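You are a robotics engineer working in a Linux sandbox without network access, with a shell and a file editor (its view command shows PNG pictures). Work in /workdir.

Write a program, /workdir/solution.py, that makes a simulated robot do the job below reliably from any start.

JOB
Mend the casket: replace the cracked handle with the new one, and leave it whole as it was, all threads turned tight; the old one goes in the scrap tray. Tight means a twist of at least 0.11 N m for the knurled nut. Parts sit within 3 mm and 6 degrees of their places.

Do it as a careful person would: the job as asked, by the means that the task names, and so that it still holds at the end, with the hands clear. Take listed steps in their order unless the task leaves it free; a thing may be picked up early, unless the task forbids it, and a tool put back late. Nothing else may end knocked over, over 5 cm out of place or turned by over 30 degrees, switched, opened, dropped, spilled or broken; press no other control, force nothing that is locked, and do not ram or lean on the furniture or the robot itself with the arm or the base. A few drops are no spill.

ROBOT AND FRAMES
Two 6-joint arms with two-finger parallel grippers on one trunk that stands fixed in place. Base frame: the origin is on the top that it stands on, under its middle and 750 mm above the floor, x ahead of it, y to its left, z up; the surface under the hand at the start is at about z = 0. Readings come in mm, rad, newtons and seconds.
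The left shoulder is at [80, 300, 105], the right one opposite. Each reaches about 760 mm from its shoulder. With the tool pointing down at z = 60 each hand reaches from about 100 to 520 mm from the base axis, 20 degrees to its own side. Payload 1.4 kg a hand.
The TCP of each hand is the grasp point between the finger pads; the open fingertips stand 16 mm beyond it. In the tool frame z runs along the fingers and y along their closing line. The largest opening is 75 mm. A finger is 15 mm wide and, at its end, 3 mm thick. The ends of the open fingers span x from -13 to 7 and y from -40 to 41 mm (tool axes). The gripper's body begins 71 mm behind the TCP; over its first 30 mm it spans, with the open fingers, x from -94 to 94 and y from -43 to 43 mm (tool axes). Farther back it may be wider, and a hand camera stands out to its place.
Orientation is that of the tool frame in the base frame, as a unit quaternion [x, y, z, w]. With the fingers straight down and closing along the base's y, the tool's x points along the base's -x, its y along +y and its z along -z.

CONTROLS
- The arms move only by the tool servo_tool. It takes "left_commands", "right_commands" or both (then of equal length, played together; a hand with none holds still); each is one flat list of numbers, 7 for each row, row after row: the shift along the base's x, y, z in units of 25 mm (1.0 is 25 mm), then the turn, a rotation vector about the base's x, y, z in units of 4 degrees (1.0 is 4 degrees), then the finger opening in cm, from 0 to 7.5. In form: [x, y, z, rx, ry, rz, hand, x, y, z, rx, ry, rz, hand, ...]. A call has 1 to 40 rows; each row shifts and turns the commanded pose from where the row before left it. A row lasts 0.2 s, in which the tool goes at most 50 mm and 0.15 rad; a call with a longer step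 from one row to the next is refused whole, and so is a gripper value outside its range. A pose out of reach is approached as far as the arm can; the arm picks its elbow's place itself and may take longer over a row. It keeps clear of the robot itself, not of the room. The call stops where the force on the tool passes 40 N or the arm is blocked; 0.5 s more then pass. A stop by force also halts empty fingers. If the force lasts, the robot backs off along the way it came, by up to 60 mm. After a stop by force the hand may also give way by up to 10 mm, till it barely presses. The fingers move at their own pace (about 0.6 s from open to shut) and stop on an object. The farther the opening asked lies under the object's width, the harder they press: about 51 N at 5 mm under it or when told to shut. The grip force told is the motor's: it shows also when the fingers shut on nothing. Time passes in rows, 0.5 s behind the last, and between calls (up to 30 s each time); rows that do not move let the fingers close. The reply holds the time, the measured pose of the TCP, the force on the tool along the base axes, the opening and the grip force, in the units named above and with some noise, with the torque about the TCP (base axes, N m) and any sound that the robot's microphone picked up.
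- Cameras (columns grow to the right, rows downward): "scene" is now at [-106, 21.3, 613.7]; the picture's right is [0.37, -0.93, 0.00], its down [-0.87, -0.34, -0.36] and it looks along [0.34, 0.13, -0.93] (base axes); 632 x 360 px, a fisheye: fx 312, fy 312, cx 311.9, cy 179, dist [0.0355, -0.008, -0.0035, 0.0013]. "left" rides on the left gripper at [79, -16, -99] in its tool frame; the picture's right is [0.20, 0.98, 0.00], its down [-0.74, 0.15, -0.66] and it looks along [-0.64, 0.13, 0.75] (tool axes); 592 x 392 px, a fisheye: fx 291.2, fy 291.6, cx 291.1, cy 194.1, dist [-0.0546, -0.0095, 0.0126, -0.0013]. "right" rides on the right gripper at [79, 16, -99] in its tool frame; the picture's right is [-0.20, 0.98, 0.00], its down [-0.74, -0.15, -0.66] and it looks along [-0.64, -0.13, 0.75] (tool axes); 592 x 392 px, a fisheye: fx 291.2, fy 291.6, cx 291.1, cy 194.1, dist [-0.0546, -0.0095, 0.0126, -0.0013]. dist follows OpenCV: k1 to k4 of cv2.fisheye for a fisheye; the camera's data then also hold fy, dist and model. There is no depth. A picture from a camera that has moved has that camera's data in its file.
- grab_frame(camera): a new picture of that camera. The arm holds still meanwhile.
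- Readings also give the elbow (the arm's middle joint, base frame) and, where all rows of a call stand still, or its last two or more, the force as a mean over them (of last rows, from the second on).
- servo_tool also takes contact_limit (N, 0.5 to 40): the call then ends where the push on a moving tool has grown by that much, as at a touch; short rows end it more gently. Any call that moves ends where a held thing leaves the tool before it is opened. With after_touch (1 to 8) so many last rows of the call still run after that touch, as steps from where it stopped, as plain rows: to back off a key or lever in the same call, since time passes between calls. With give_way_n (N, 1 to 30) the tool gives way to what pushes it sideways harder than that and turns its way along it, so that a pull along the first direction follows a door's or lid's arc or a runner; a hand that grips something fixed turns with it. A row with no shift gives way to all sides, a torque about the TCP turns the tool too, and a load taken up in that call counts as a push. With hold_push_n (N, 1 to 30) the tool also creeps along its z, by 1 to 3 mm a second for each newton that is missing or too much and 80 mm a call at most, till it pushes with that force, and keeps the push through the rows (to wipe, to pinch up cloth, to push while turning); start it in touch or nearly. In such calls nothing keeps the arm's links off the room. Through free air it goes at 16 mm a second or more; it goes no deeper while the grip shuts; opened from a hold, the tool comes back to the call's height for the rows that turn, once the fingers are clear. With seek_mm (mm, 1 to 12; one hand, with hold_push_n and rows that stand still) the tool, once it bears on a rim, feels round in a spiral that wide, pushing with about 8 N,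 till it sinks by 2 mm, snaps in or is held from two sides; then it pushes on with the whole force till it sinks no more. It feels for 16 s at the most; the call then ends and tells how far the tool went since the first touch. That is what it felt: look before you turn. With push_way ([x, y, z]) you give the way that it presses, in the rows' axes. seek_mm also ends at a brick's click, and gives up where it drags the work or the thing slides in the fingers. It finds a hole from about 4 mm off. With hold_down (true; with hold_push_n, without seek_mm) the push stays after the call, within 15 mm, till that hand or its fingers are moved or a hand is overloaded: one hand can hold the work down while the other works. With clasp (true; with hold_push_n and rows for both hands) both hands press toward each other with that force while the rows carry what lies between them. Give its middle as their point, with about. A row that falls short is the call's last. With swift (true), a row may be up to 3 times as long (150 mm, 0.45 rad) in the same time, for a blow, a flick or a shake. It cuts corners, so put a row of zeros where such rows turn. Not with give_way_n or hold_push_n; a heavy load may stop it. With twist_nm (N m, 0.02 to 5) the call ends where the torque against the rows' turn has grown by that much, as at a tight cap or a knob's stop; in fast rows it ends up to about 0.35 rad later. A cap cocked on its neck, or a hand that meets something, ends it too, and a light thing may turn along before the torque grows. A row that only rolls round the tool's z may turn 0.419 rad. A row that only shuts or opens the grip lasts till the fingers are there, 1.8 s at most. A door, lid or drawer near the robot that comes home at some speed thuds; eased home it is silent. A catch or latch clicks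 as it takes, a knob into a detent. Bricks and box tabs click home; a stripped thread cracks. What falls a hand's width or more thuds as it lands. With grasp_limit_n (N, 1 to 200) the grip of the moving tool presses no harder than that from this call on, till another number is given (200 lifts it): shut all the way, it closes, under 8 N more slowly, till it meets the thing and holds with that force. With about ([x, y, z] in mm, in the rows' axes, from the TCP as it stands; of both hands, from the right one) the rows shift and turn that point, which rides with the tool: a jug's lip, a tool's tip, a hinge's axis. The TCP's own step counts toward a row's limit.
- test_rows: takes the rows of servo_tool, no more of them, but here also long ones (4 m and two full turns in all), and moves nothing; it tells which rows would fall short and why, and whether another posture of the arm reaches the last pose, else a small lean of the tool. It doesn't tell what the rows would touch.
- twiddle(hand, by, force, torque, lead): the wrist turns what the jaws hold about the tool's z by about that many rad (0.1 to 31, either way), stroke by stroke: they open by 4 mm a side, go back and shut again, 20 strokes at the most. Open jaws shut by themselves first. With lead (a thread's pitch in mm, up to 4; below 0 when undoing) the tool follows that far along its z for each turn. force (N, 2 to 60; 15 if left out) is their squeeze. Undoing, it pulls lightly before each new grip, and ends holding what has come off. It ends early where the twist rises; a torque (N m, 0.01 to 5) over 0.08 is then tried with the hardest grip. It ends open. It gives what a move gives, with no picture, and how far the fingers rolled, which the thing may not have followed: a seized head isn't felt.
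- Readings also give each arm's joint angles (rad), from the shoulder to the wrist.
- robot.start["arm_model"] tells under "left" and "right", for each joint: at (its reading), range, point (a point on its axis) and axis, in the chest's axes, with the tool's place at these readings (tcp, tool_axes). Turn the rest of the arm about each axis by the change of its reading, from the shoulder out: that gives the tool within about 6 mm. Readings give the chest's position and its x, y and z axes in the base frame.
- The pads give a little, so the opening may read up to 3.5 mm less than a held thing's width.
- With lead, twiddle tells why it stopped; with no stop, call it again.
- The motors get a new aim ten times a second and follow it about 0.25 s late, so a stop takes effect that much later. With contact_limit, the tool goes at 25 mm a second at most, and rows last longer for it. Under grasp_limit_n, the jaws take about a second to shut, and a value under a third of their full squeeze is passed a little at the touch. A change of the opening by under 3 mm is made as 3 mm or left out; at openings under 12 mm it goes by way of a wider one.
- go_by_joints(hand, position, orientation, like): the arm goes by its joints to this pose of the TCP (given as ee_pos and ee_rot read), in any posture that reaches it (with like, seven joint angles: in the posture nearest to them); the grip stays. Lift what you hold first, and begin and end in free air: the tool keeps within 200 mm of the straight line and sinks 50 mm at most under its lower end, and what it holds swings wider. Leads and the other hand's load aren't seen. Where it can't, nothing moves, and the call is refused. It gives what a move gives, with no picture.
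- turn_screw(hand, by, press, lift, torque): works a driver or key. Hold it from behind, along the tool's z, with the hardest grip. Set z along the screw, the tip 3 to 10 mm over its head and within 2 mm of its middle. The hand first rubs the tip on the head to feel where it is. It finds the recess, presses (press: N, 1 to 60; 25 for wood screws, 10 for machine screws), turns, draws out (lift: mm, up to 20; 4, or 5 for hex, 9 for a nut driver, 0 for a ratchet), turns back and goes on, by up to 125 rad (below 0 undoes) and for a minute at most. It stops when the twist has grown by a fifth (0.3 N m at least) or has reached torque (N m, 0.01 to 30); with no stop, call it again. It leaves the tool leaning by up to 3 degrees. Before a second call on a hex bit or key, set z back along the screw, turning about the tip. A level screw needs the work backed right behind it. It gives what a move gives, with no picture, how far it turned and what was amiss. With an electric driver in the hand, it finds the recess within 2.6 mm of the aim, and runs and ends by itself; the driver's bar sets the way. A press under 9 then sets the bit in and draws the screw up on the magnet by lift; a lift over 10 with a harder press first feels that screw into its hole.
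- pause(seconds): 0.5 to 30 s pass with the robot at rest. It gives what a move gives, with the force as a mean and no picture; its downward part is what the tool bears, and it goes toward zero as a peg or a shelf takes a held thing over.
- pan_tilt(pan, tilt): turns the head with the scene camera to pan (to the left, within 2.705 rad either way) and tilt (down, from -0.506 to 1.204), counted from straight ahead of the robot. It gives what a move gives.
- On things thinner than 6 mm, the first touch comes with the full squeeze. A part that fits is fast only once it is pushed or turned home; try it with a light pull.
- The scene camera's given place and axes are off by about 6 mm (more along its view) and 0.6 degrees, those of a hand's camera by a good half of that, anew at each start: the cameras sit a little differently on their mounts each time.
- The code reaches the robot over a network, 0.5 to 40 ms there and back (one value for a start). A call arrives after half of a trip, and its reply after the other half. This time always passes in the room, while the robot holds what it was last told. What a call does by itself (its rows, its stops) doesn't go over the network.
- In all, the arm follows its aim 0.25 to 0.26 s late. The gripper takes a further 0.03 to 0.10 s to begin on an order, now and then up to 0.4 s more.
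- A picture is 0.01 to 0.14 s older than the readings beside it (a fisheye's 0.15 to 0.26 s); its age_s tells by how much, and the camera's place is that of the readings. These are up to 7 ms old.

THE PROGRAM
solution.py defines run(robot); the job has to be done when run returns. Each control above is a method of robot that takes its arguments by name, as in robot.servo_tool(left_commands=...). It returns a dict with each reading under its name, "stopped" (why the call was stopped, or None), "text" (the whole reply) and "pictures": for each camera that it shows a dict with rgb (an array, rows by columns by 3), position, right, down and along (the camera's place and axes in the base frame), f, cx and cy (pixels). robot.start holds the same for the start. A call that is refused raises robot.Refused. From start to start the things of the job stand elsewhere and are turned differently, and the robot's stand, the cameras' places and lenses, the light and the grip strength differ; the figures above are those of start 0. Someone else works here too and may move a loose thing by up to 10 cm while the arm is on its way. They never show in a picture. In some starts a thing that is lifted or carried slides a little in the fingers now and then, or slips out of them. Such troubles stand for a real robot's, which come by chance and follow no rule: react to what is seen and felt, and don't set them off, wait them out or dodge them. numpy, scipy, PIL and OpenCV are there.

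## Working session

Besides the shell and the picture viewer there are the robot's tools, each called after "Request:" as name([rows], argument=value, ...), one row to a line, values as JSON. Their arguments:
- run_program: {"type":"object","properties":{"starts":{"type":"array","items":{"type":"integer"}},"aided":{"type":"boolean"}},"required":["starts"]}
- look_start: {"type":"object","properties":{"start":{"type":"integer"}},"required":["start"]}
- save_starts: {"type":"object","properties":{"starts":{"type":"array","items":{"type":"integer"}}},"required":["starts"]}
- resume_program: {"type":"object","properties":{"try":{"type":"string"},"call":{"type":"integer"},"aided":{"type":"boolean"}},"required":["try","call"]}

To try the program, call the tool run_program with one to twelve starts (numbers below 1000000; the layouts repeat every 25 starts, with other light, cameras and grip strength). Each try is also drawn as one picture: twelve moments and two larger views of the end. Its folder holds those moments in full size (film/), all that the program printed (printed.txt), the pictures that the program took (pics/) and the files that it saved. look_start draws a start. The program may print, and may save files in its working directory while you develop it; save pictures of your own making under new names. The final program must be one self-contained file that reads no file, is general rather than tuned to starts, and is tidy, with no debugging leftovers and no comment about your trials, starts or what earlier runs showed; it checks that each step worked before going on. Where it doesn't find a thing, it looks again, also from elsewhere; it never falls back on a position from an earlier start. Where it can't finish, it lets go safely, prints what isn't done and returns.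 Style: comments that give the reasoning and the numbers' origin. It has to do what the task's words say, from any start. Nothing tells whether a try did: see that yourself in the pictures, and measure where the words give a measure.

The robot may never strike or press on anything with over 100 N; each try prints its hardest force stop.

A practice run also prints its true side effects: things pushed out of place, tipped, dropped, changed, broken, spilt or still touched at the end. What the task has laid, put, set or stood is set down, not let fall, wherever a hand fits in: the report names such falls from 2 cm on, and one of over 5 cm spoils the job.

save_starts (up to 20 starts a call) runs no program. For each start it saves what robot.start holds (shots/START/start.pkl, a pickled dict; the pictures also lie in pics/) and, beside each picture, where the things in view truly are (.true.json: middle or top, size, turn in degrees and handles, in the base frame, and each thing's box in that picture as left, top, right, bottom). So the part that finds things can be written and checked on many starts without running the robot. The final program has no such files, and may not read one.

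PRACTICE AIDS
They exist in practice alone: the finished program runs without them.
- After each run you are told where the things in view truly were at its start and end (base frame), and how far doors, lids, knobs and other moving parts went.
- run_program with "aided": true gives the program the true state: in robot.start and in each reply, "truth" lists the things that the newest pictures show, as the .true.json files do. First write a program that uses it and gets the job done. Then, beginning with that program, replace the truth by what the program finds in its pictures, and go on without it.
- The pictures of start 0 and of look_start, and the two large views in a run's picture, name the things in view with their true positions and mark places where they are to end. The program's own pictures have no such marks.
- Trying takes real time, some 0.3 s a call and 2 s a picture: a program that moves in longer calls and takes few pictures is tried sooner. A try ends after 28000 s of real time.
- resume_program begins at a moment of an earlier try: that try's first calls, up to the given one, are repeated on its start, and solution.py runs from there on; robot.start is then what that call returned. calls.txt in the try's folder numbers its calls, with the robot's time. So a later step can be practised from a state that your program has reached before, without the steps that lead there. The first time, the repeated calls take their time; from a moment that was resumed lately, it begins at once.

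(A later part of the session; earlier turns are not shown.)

Request:
run_program(starts=[474,481,499,505,514,520,521,526,532,541])

```text
start 474: the program ran to its end; ended at 881 s after 604 calls; force stops 0; side effects: none; picture: runs/040_start474/film.png
truly, at the start (base frame, mm): green casket middle [212.0, 105.0, 42.0], turned -44.0 degrees; new handle middle [260.0, -83.0, 18.0], turned -4.0 degrees; knurled nut middle [155.0, 161.0, 81.0], turned -44.0 degrees; knurled nut middle [271.0, 50.0, 81.0], turned -44.0 degrees; cracked handle middle [213.0, 106.0, 79.0], turned -44.0 degrees; scrap tray top [245.0, 317.0, 4.0], turned -90.0 degrees; corner guard middle [352.0, -238.0, 21.0], turned 180.0 degrees; leather rosette middle [417.0, -205.0, 27.0], turned -90.0 degrees; peg board middle [357.0, -205.0, 15.0], turned -90.0 degrees; red box bag middle [395.0, -430.0, 56.0], turned -90.0 degrees; corner guard middle [292.0, -238.0, 21.0], turned 180.0 degrees; corner guard middle [352.0, -172.0, 21.0], turned 90.0 degrees; scrap tray middle [245.0, 317.0, 13.0], turned -90.0 degrees; corner guard middle [292.0, -172.0, 21.0], turned 90.0 degrees; beeswax stick middle [370.0, 470.0, 28.0], turned -82.0 degrees; black spindle nut middle [290.0, 460.0, 8.0], turned -90.0 degrees
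truly, at the end (base frame, mm): green casket middle [212.0, 105.0, 42.0], turned -44.0 degrees; new handle middle [213.0, 106.0, 79.0], turned -44.0 degrees; handle collar middle [155.0, 162.0, 71.0], turned -44.0 degrees; handle collar middle [271.0, 51.0, 71.0], turned -41.0 degrees; knurled nut middle [156.0, 161.0, 81.0], turned -88.0 degrees; knurled nut middle [271.0, 51.0, 81.0], turned -82.0 degrees; cracked handle middle [242.0, 317.0, 22.0], turned 0.0 degrees; scrap tray top [245.0, 317.0, 4.0], turned -90.0 degrees; red box bag middle [395.0, -430.0, 56.0], turned -90.0 degrees; black spindle nut middle [290.0, 460.0, 8.0], turned -90.0 degrees; beeswax stick middle [370.0, 470.0, 28.0], turned -82.0 degrees; scrap tray middle [245.0, 317.0, 13.0], turned -90.0 degrees; felt buff middle [310.0, 540.0, 9.0], turned -90.0 degrees; corner guard middle [292.0, -238.0, 21.0], turned 180.0 degrees; corner guard middle [352.0, -238.0, 21.0], turned 180.0 degrees; orange guide nut middle [390.0, 545.0, 8.0], turned -90.0 degrees
The casket is mended.

start 481: the program ran to its end; ended at 980 s after 685 calls; force stops 0; side effects: none; picture: runs/040_start481/film.png
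truly, at the start (base frame, mm): green casket middle [331.0, 113.0, 42.0], turned -67.0 degrees; new handle middle [273.0, -92.0, 18.0], turned 14.0 degrees; handle collar middle [301.0, 188.0, 71.0], turned -67.0 degrees; handle collar middle [363.0, 40.0, 71.0], turned -67.0 degrees; knurled nut middle [301.0, 188.0, 81.0], turned -67.0 degrees; knurled nut middle [363.0, 40.0, 81.0], turned -67.0 degrees; cracked handle middle [332.0, 114.0, 79.0], turned -67.0 degrees; scrap tray top [245.0, 317.0, 4.0], turned -90.0 degrees; corner guard middle [352.0, -238.0, 21.0], turned 180.0 degrees; leather rosette middle [417.0, -205.0, 27.0], turned -90.0 degrees; peg board middle [357.0, -205.0, 15.0], turned -90.0 degrees; red box bag middle [395.0, -430.0, 56.0], turned -90.0 degrees; corner guard middle [292.0, -238.0, 21.0], turned 180.0 degrees; corner guard middle [352.0, -172.0, 21.0], turned 90.0 degrees; scrap tray middle [245.0, 317.0, 13.0], turned -90.0 degrees; corner guard middle [292.0, -172.0, 21.0], turned 90.0 degrees
truly, at the end (base frame, mm): green casket middle [331.0, 113.0, 42.0], turned -68.0 degrees; new handle middle [332.0, 113.0, 79.0], turned 112.0 degrees; handle collar middle [361.0, 40.0, 71.0], turned -68.0 degrees; knurled nut middle [302.0, 188.0, 81.0], turned -121.0 degrees; knurled nut middle [362.0, 40.0, 81.0], turned -119.0 degrees; cracked handle middle [242.0, 318.0, 22.0], turned 0.0 degrees; scrap tray top [245.0, 317.0, 4.0], turned -90.0 degrees; red box bag middle [395.0, -430.0, 56.0], turned -90.0 degrees; black spindle nut middle [290.0, 460.0, 8.0], turned -90.0 degrees; beeswax stick middle [370.0, 470.0, 28.0], turned -82.0 degrees; brass spacer middle [215.0, 465.0, 6.0], turned -90.0 degrees; scrap tray middle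 [245.0, 317.0, 13.0], turned -90.0 degrees; felt buff middle [310.0, 540.0, 9.0], turned -90.0 degrees; corner guard middle [292.0, -238.0, 21.0], turned 180.0 degrees; corner guard middle [352.0, -238.0, 21.0], turned 180.0 degrees; orange guide nut middle [390.0, 545.0, 8.0], turned -90.0 degrees
The casket is mended.

start 499: the program ran to its end; ended at 923 s after 650 calls; force stops 0; side effects: none; picture: runs/040_start499/film.png
truly, at the start (base frame, mm): green casket middle [212.0, 105.0, 42.0], turned -44.0 degrees; new handle middle [260.0, -83.0, 18.0], turned -4.0 degrees; knurled nut middle [155.0, 161.0, 81.0], turned -44.0 degrees; knurled nut middle [271.0, 50.0, 81.0], turned -44.0 degrees; cracked handle middle [213.0, 106.0, 79.0], turned -44.0 degrees; scrap tray top [245.0, 317.0, 4.0], turned -90.0 degrees; corner guard middle [352.0, -238.0, 21.0], turned 180.0 degrees; leather rosette middle [417.0, -205.0, 27.0], turned -90.0 degrees; peg board middle [357.0, -205.0, 15.0], turned -90.0 degrees; red box bag middle [395.0, -430.0, 56.0], turned -90.0 degrees; corner guard middle [292.0, -238.0, 21.0], turned 180.0 degrees; corner guard middle [352.0, -172.0, 21.0], turned 90.0 degrees; scrap tray middle [245.0, 317.0, 13.0], turned -90.0 degrees; corner guard middle [292.0, -172.0, 21.0], turned 90.0 degrees; beeswax stick middle [370.0, 470.0, 28.0], turned -82.0 degrees; black spindle nut middle [290.0, 460.0, 8.0], turned -90.0 degrees
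truly, at the end (base frame, mm): green casket middle [214.0, 106.0, 42.0], turned -43.0 degrees; new handle middle [215.0, 107.0, 79.0], turned -43.0 degrees; handle collar middle [273.0, 52.0, 71.0], turned -40.0 degrees; knurled nut middle [157.0, 162.0, 81.0], turned -85.0 degrees; knurled nut middle [273.0, 52.0, 81.0], turned -90.0 degrees; cracked handle middle [242.0, 318.0, 22.0], turned 0.0 degrees; scrap tray top [245.0, 317.0, 4.0], turned -90.0 degrees; red box bag middle [395.0, -430.0, 56.0], turned -90.0 degrees; black spindle nut middle [290.0, 460.0, 8.0], turned -90.0 degrees; beeswax stick middle [370.0, 470.0, 28.0], turned -82.0 degrees; scrap tray middle [245.0, 317.0, 13.0], turned -90.0 degrees; felt buff middle [310.0, 540.0, 9.0], turned -90.0 degrees; corner guard middle [292.0, -238.0, 21.0], turned 180.0 degrees; corner guard middle [352.0, -238.0, 21.0], turned 180.0 degrees; orange guide nut middle [390.0, 545.0, 8.0], turned -90.0 degrees; steel collar middle [135.0, 560.0, 5.0], turned -90.0 degrees
The casket is mended.

start 505: the program ran to its end; ended at 860 s after 588 calls; force stops 0; side effects: none; picture: runs/040_start505/film.png
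truly, at the start (base frame, mm): green casket middle [275.0, 139.0, 42.0], turned -97.0 degrees; new handle middle [318.0, -73.0, 18.0], turned 20.0 degrees; handle collar middle [287.0, 218.0, 71.0], turned -97.0 degrees; knurled nut middle [287.0, 218.0, 81.0], turned -97.0 degrees; knurled nut middle [266.0, 59.0, 81.0], turned -97.0 degrees; cracked handle middle [276.0, 139.0, 79.0], turned -97.0 degrees; scrap tray top [245.0, 317.0, 4.0], turned -90.0 degrees; corner guard middle [352.0, -238.0, 21.0], turned 180.0 degrees; leather rosette middle [417.0, -205.0, 27.0], turned -90.0 degrees; peg board middle [357.0, -205.0, 15.0], turned -90.0 degrees; red box bag middle [395.0, -430.0, 56.0], turned -90.0 degrees; corner guard middle [292.0, -238.0, 21.0], turned 180.0 degrees; corner guard middle [352.0, -172.0, 21.0], turned 90.0 degrees; scrap tray middle [245.0, 317.0, 13.0], turned -90.0 degrees; corner guard middle [292.0, -172.0, 21.0], turned 90.0 degrees; beeswax stick middle [370.0, 470.0, 28.0], turned -82.0 degrees
truly, at the end (base frame, mm): green casket middle [276.0, 138.0, 42.0], turned -97.0 degrees; new handle middle [277.0, 139.0, 79.0], turned 83.0 degrees; handle collar middle [287.0, 218.0, 71.0], turned -97.0 degrees; handle collar middle [267.0, 60.0, 71.0], turned -93.0 degrees; knurled nut middle [287.0, 218.0, 81.0], turned -134.0 degrees; knurled nut middle [267.0, 59.0, 81.0], turned -145.0 degrees; cracked handle middle [241.0, 318.0, 22.0], turned 0.0 degrees; scrap tray top [245.0, 317.0, 4.0], turned -90.0 degrees; red box bag middle [395.0, -430.0, 56.0], turned -90.0 degrees; black spindle nut middle [290.0, 460.0, 8.0], turned -90.0 degrees; beeswax stick middle [370.0, 470.0, 28.0], turned -82.0 degrees; scrap tray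 middle [245.0, 317.0, 13.0], turned -90.0 degrees; felt buff middle [310.0, 540.0, 9.0], turned -90.0 degrees; corner guard middle [292.0, -238.0, 21.0], turned 180.0 degrees; orange guide nut middle [390.0, 545.0, 8.0], turned -90.0 degrees; corner guard middle [352.0, -238.0, 21.0], turned 180.0 degrees
The casket is mended.

start 514: the program ran to its end; ended at 917 s after 639 calls; force stops 0; side effects: none; picture: runs/040_start514/film.png
truly, at the start (base frame, mm): green casket middle [360.0, 110.0, 42.0], turned -118.0 degrees; new handle middle [330.0, -89.0, 18.0], turned 169.0 degrees; handle collar middle [399.0, 180.0, 71.0], turned -118.0 degrees; knurled nut middle [399.0, 180.0, 81.0], turned -118.0 degrees; knurled nut middle [323.0, 39.0, 81.0], turned -118.0 degrees; cracked handle middle [361.0, 109.0, 79.0], turned -118.0 degrees; scrap tray top [245.0, 317.0, 4.0], turned -90.0 degrees; corner guard middle [352.0, -238.0, 21.0], turned 180.0 degrees; leather rosette middle [417.0, -205.0, 27.0], turned -90.0 degrees; peg board middle [357.0, -205.0, 15.0], turned -90.0 degrees; corner guard middle [292.0, -238.0, 21.0], turned 180.0 degrees; red box bag middle [395.0, -430.0, 56.0], turned -90.0 degrees; corner guard middle [352.0, -172.0, 21.0], turned 90.0 degrees; scrap tray middle [245.0, 317.0, 13.0], turned -90.0 degrees; corner guard middle [292.0, -172.0, 21.0], turned 90.0 degrees; beeswax stick middle [370.0, 470.0, 28.0], turned -82.0 degrees
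truly, at the end (base frame, mm): green casket middle [360.0, 109.0, 42.0], turned -118.0 degrees; new handle middle [361.0, 109.0, 79.0], turned -119.0 degrees; handle collar middle [400.0, 179.0, 71.0], turned -119.0 degrees; handle collar middle [323.0, 39.0, 71.0], turned -120.0 degrees; knurled nut middle [399.0, 179.0, 81.0], turned -150.0 degrees; knurled nut middle [323.0, 38.0, 81.0], turned -157.0 degrees; cracked handle middle [246.0, 317.0, 22.0], turned -180.0 degrees; scrap tray top [245.0, 317.0, 4.0], turned -90.0 degrees; red box bag middle [395.0, -430.0, 56.0], turned -90.0 degrees; black spindle nut middle [290.0, 460.0, 8.0], turned -90.0 degrees; beeswax stick middle [370.0, 470.0, 28.0], turned -82.0 degrees; scrap tray middle [245.0, 317.0, 13.0], turned -90.0 degrees; felt buff middle [310.0, 540.0, 9.0], turned -90.0 degrees; corner guard middle [292.0, -238.0, 21.0], turned 180.0 degrees; corner guard middle [352.0, -238.0, 21.0], turned 180.0 degrees; orange guide nut middle [390.0, 545.0, 8.0], turned -90.0 degrees
The casket is mended.

start 520: the program ran to its end; ended at 878 s after 611 calls; force stops 0; side effects: none; picture: runs/040_start520/film.png
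truly, at the start (base frame, mm): green casket middle [231.0, 79.0, 42.0], turned -88.0 degrees; new handle middle [367.0, -116.0, 18.0], turned -13.0 degrees; knurled nut middle [229.0, 159.0, 81.0], turned -88.0 degrees; knurled nut middle [235.0, -1.0, 81.0], turned -88.0 degrees; cracked handle middle [232.0, 79.0, 79.0], turned -88.0 degrees; scrap tray top [245.0, 267.0, 4.0], turned -90.0 degrees; leather rosette middle [417.0, -255.0, 27.0], turned -90.0 degrees; corner guard middle [352.0, -288.0, 21.0], turned 180.0 degrees; peg board middle [357.0, -255.0, 15.0], turned -90.0 degrees; corner guard middle [352.0, -222.0, 21.0], turned 90.0 degrees; corner guard middle [292.0, -288.0, 21.0], turned 180.0 degrees; beeswax stick middle [370.0, 420.0, 28.0], turned -82.0 degrees; corner guard middle [292.0, -222.0, 21.0], turned 90.0 degrees; scrap tray middle [245.0, 267.0, 13.0], turned -90.0 degrees; black spindle nut middle [290.0, 410.0, 8.0], turned -90.0 degrees; red box bag middle [395.0, -480.0, 56.0], turned -90.0 degrees
truly, at the end (base frame, mm): green casket middle [231.0, 78.0, 42.0], turned -87.0 degrees; new handle middle [233.0, 79.0, 79.0], turned -88.0 degrees; handle collar middle [235.0, -1.0, 71.0], turned -87.0 degrees; knurled nut middle [229.0, 158.0, 81.0], turned -133.0 degrees; knurled nut middle [236.0, -2.0, 81.0], turned -128.0 degrees; cracked handle middle [241.0, 268.0, 22.0], turned 1.0 degrees; scrap tray top [245.0, 267.0, 4.0], turned -90.0 degrees; black spindle nut middle [290.0, 410.0, 8.0], turned -90.0 degrees; beeswax stick middle [370.0, 420.0, 28.0], turned -82.0 degrees; red box bag middle [395.0, -480.0, 56.0], turned -90.0 degrees; brass spacer middle [215.0, 415.0, 6.0], turned -90.0 degrees; corner guard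 middle [292.0, -288.0, 21.0], turned 180.0 degrees; felt buff middle [310.0, 490.0, 9.0], turned -90.0 degrees; corner guard middle [352.0, -288.0, 21.0], turned 180.0 degrees; orange guide nut middle [390.0, 495.0, 8.0], turned -90.0 degrees; scrap tray middle [245.0, 267.0, 13.0], turned -90.0 degrees
The casket is mended.

start 521: the program ran to its end; ended at 1049 s after 742 calls; force stops 0; side effects: none; picture: runs/040_start521/film.png
truly, at the start (base frame, mm): green casket middle [353.0, 72.0, 42.0], turned -90.0 degrees; new handle middle [295.0, -134.0, 18.0], turned 10.0 degrees; handle collar middle [355.0, 152.0, 71.0], turned -90.0 degrees; knurled nut middle [355.0, 152.0, 81.0], turned -90.0 degrees; knurled nut middle [355.0, -8.0, 81.0], turned -90.0 degrees; cracked handle middle [355.0, 72.0, 79.0], turned -90.0 degrees; scrap tray top [245.0, 267.0, 4.0], turned -90.0 degrees; leather rosette middle [417.0, -255.0, 27.0], turned -90.0 degrees; corner guard middle [352.0, -288.0, 21.0], turned 180.0 degrees; peg board middle [357.0, -255.0, 15.0], turned -90.0 degrees; corner guard middle [352.0, -222.0, 21.0], turned 90.0 degrees; corner guard middle [292.0, -288.0, 21.0], turned 180.0 degrees; beeswax stick middle [370.0, 420.0, 28.0], turned -82.0 degrees; corner guard middle [292.0, -222.0, 21.0], turned 90.0 degrees; scrap tray middle [245.0, 267.0, 13.0], turned -90.0 degrees; black spindle nut middle [290.0, 410.0, 8.0], turned -90.0 degrees
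truly, at the end (base frame, mm): green casket middle [349.0, 73.0, 42.0], turned -92.0 degrees; new handle middle [349.0, 73.0, 79.0], turned 88.0 degrees; handle collar middle [352.0, 153.0, 71.0], turned -92.0 degrees; handle collar middle [347.0, -7.0, 71.0], turned -94.0 degrees; knurled nut middle [353.0, 153.0, 81.0], turned -129.0 degrees; knurled nut middle [348.0, -7.0, 81.0], turned -124.0 degrees; cracked handle middle [243.0, 266.0, 22.0], turned 1.0 degrees; scrap tray top [245.0, 267.0, 4.0], turned -90.0 degrees; black spindle nut middle [290.0, 410.0, 8.0], turned -90.0 degrees; beeswax stick middle [370.0, 420.0, 28.0], turned -82.0 degrees; brass spacer middle [215.0, 415.0, 6.0], turned -90.0 degrees; red box bag middle [395.0, -480.0, 56.0], turned -90.0 degrees; felt buff middle [310.0, 490.0, 9.0], turned -90.0 degrees; corner guard middle [292.0, -288.0, 21.0], turned 180.0 degrees; grooved burnisher middle [220.0, 495.0, 16.0], turned -90.0 degrees; corner guard middle [352.0, -288.0, 21.0], turned 180.0 degrees
The casket is mended.

start 526: the program ran to its end; ended at 930 s after 655 calls; force stops 0; side effects: none; picture: runs/040_start526/film.png
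truly, at the start (base frame, mm): green casket middle [379.0, 109.0, 42.0], turned -70.0 degrees; new handle middle [386.0, -76.0, 18.0], turned -173.0 degrees; handle collar middle [352.0, 184.0, 71.0], turned -70.0 degrees; handle collar middle [408.0, 34.0, 71.0], turned -70.0 degrees; knurled nut middle [352.0, 184.0, 81.0], turned -70.0 degrees; knurled nut middle [408.0, 34.0, 81.0], turned -70.0 degrees; cracked handle middle [380.0, 109.0, 79.0], turned -70.0 degrees; scrap tray top [245.0, 317.0, 4.0], turned -90.0 degrees; corner guard middle [352.0, -238.0, 21.0], turned 180.0 degrees; leather rosette middle [417.0, -205.0, 27.0], turned -90.0 degrees; peg board middle [357.0, -205.0, 15.0], turned -90.0 degrees; corner guard middle [292.0, -238.0, 21.0], turned 180.0 degrees; red box bag middle [395.0, -430.0, 56.0], turned -90.0 degrees; corner guard middle [352.0, -172.0, 21.0], turned 90.0 degrees; scrap tray middle [245.0, 317.0, 13.0], turned -90.0 degrees; corner guard middle [292.0, -172.0, 21.0], turned 90.0 degrees
truly, at the end (base frame, mm): green casket middle [375.0, 112.0, 42.0], turned -72.0 degrees; new handle middle [377.0, 112.0, 79.0], turned 108.0 degrees; handle collar middle [401.0, 37.0, 71.0], turned -71.0 degrees; knurled nut middle [351.0, 188.0, 81.0], turned -105.0 degrees; knurled nut middle [402.0, 36.0, 81.0], turned -101.0 degrees; cracked handle middle [243.0, 315.0, 22.0], turned 0.0 degrees; scrap tray top [246.0, 317.0, 4.0], turned -90.0 degrees; red box bag middle [395.0, -430.0, 56.0], turned -90.0 degrees; black spindle nut middle [290.0, 460.0, 8.0], turned -90.0 degrees; beeswax stick middle [370.0, 470.0, 28.0], turned -82.0 degrees; scrap tray middle [246.0, 317.0, 13.0], turned -90.0 degrees; felt buff middle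 [310.0, 540.0, 9.0], turned -90.0 degrees; corner guard middle [292.0, -238.0, 21.0], turned 180.0 degrees; corner guard middle [352.0, -238.0, 21.0], turned 180.0 degrees; orange guide nut middle [390.0, 545.0, 8.0], turned -90.0 degrees; steel collar middle [135.0, 560.0, 5.0], turned -90.0 degrees
The casket is mended.

start 532: the program ran to its end; ended at 1081 s after 1121 calls; force stops 0; side effects: none; picture: runs/040_start532/film.png
truly, at the start (base frame, mm): green casket middle [332.0, 116.0, 42.0], turned -84.0 degrees; new handle middle [154.0, 261.0, 18.0], turned -100.0 degrees; handle collar middle [325.0, 196.0, 71.0], turned -84.0 degrees; knurled nut middle [325.0, 196.0, 81.0], turned -84.0 degrees; knurled nut middle [342.0, 36.0, 81.0], turned -84.0 degrees; cracked handle middle [333.0, 116.0, 79.0], turned -84.0 degrees; scrap tray top [245.0, 417.0, 4.0], turned -90.0 degrees; red box bag middle [395.0, -330.0, 56.0], turned -90.0 degrees; corner guard middle [352.0, -138.0, 21.0], turned 180.0 degrees; leaflet middle [576.0, 199.0, 133.0], turned -79.0 degrees; corner guard middle [292.0, -138.0, 21.0], turned 180.0 degrees; leather rosette middle [417.0, -105.0, 27.0], turned -90.0 degrees; scrap tray middle [245.0, 417.0, 13.0], turned -90.0 degrees; peg board middle [357.0, -105.0, 15.0], turned -90.0 degrees; leaflet middle [639.0, -330.0, 133.0], turned -90.0 degrees; corner guard middle [352.0, -72.0, 21.0], turned 90.0 degrees
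truly, at the end (base frame, mm): green casket middle [332.0, 116.0, 42.0], turned -84.0 degrees; new handle middle [333.0, 116.0, 79.0], turned -84.0 degrees; handle collar middle [325.0, 195.0, 71.0], turned -83.0 degrees; handle collar middle [341.0, 37.0, 71.0], turned -86.0 degrees; knurled nut middle [325.0, 196.0, 81.0], turned -120.0 degrees; knurled nut middle [342.0, 36.0, 81.0], turned -132.0 degrees; cracked handle middle [244.0, 419.0, 22.0], turned 1.0 degrees; scrap tray top [245.0, 417.0, 4.0], turned -90.0 degrees; scrap tray middle [245.0, 417.0, 13.0], turned -90.0 degrees; red box bag middle [395.0, -330.0, 56.0], turned -90.0 degrees; black spindle nut middle [290.0, 560.0, 8.0], turned -90.0 degrees; beeswax stick middle [370.0, 570.0, 28.0], turned -82.0 degrees; steel collar middle [145.0, 590.0, 5.0], turned -90.0 degrees; corner guard middle [292.0, -138.0, 21.0], turned 180.0 degrees; corner guard middle [352.0, -138.0, 21.0], turned 180.0 degrees; masking frame middle [355.0, -700.0, 16.0], turned 0.0 degrees
The casket is mended.

start 541: the program ran to its end; ended at 968 s after 663 calls; force stops 0; side effects: none; picture: runs/040_start541/film.png
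truly, at the start (base frame, mm): green casket middle [373.0, 259.0, 42.0], turned -106.0 degrees; new handle middle [208.0, 19.0, 18.0], turned 19.0 degrees; handle collar middle [396.0, 336.0, 71.0], turned -106.0 degrees; handle collar middle [352.0, 182.0, 71.0], turned -106.0 degrees; knurled nut middle [396.0, 336.0, 81.0], turned -106.0 degrees; knurled nut middle [352.0, 182.0, 81.0], turned -106.0 degrees; cracked handle middle [374.0, 259.0, 79.0], turned -106.0 degrees; scrap tray top [200.0, 207.0, 4.0], turned -169.0 degrees; red box bag middle [395.0, -330.0, 56.0], turned -90.0 degrees; corner guard middle [352.0, -138.0, 21.0], turned 180.0 degrees; leaflet middle [592.0, 202.0, 133.0], turned -92.0 degrees; corner guard middle [292.0, -138.0, 21.0], turned 180.0 degrees; leather rosette middle [417.0, -105.0, 27.0], turned -90.0 degrees; peg board middle [357.0, -105.0, 15.0], turned -90.0 degrees; leaflet middle [639.0, -330.0, 133.0], turned -90.0 degrees; scrap tray middle [200.0, 207.0, 13.0], turned -169.0 degrees
truly, at the end (base frame, mm): green casket middle [373.0, 261.0, 42.0], turned -106.0 degrees; new handle middle [375.0, 261.0, 79.0], turned 73.0 degrees; handle collar middle [397.0, 337.0, 71.0], turned -105.0 degrees; handle collar middle [352.0, 184.0, 71.0], turned -106.0 degrees; knurled nut middle [397.0, 337.0, 81.0], turned -144.0 degrees; knurled nut middle [352.0, 183.0, 81.0], turned -163.0 degrees; cracked handle middle [200.0, 206.0, 22.0], turned -79.0 degrees; scrap tray top [200.0, 207.0, 4.0], turned -169.0 degrees; red box bag middle [395.0, -330.0, 56.0], turned -90.0 degrees; black spindle nut middle [290.0, 560.0, 8.0], turned -90.0 degrees; beeswax stick middle [370.0, 570.0, 28.0], turned -82.0 degrees; scrap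 tray middle [200.0, 207.0, 13.0], turned -169.0 degrees; felt buff middle [310.0, 640.0, 9.0], turned -90.0 degrees; corner guard middle [292.0, -138.0, 21.0], turned 180.0 degrees; steel collar middle [145.0, 590.0, 5.0], turned -90.0 degrees; orange guide nut middle [390.0, 645.0, 8.0], turned -90.0 degrees
The casket is mended.
```

```bash
cd /workdir; cmp solution.py runs/040_start541/solution.py && cmp solution.py runs/038_start450/solution.py && echo same; cat runs/03[89]_*/printed.txt runs/040_*/printed.txt | sort | uniq -c; grep -n -i "trial\|start [0-9]\|earlier run\|debug\|TODO\|truth\|open(\|pickle" solution.py; grep -n "^import\|^from\|print(" solution.py
```

```text
same
     34 The casket is mended.
      1 Trouble: the left arm has no way to [338. -62. 125.]
11:import collections
12:import contextlib
13:import itertools
15:import cv2
16:import numpy as np
17:from scipy.spatial.transform import Rotation
1934:                print(f"Trouble: {trouble}")
1938:                print(f"Trouble in letting go: {trouble}")
1960:        print(f"Trouble in clearing the hands: {trouble}")
1961:    print("Not done: " + ", ".join(step[0] for step in steps) if steps else "The casket is mended.")
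```

View /workdir/runs/040_start526/film.png

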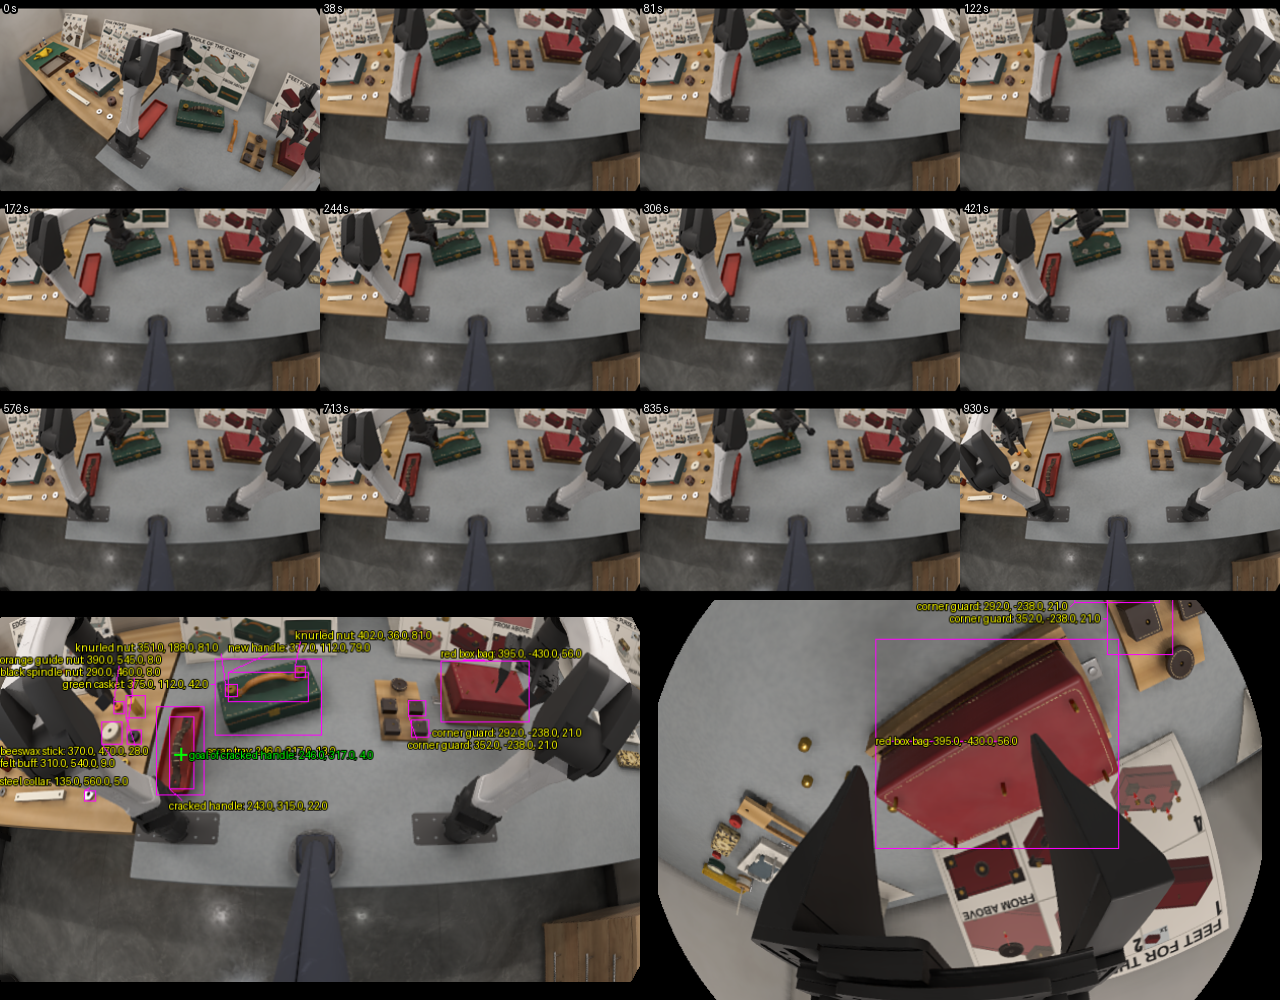

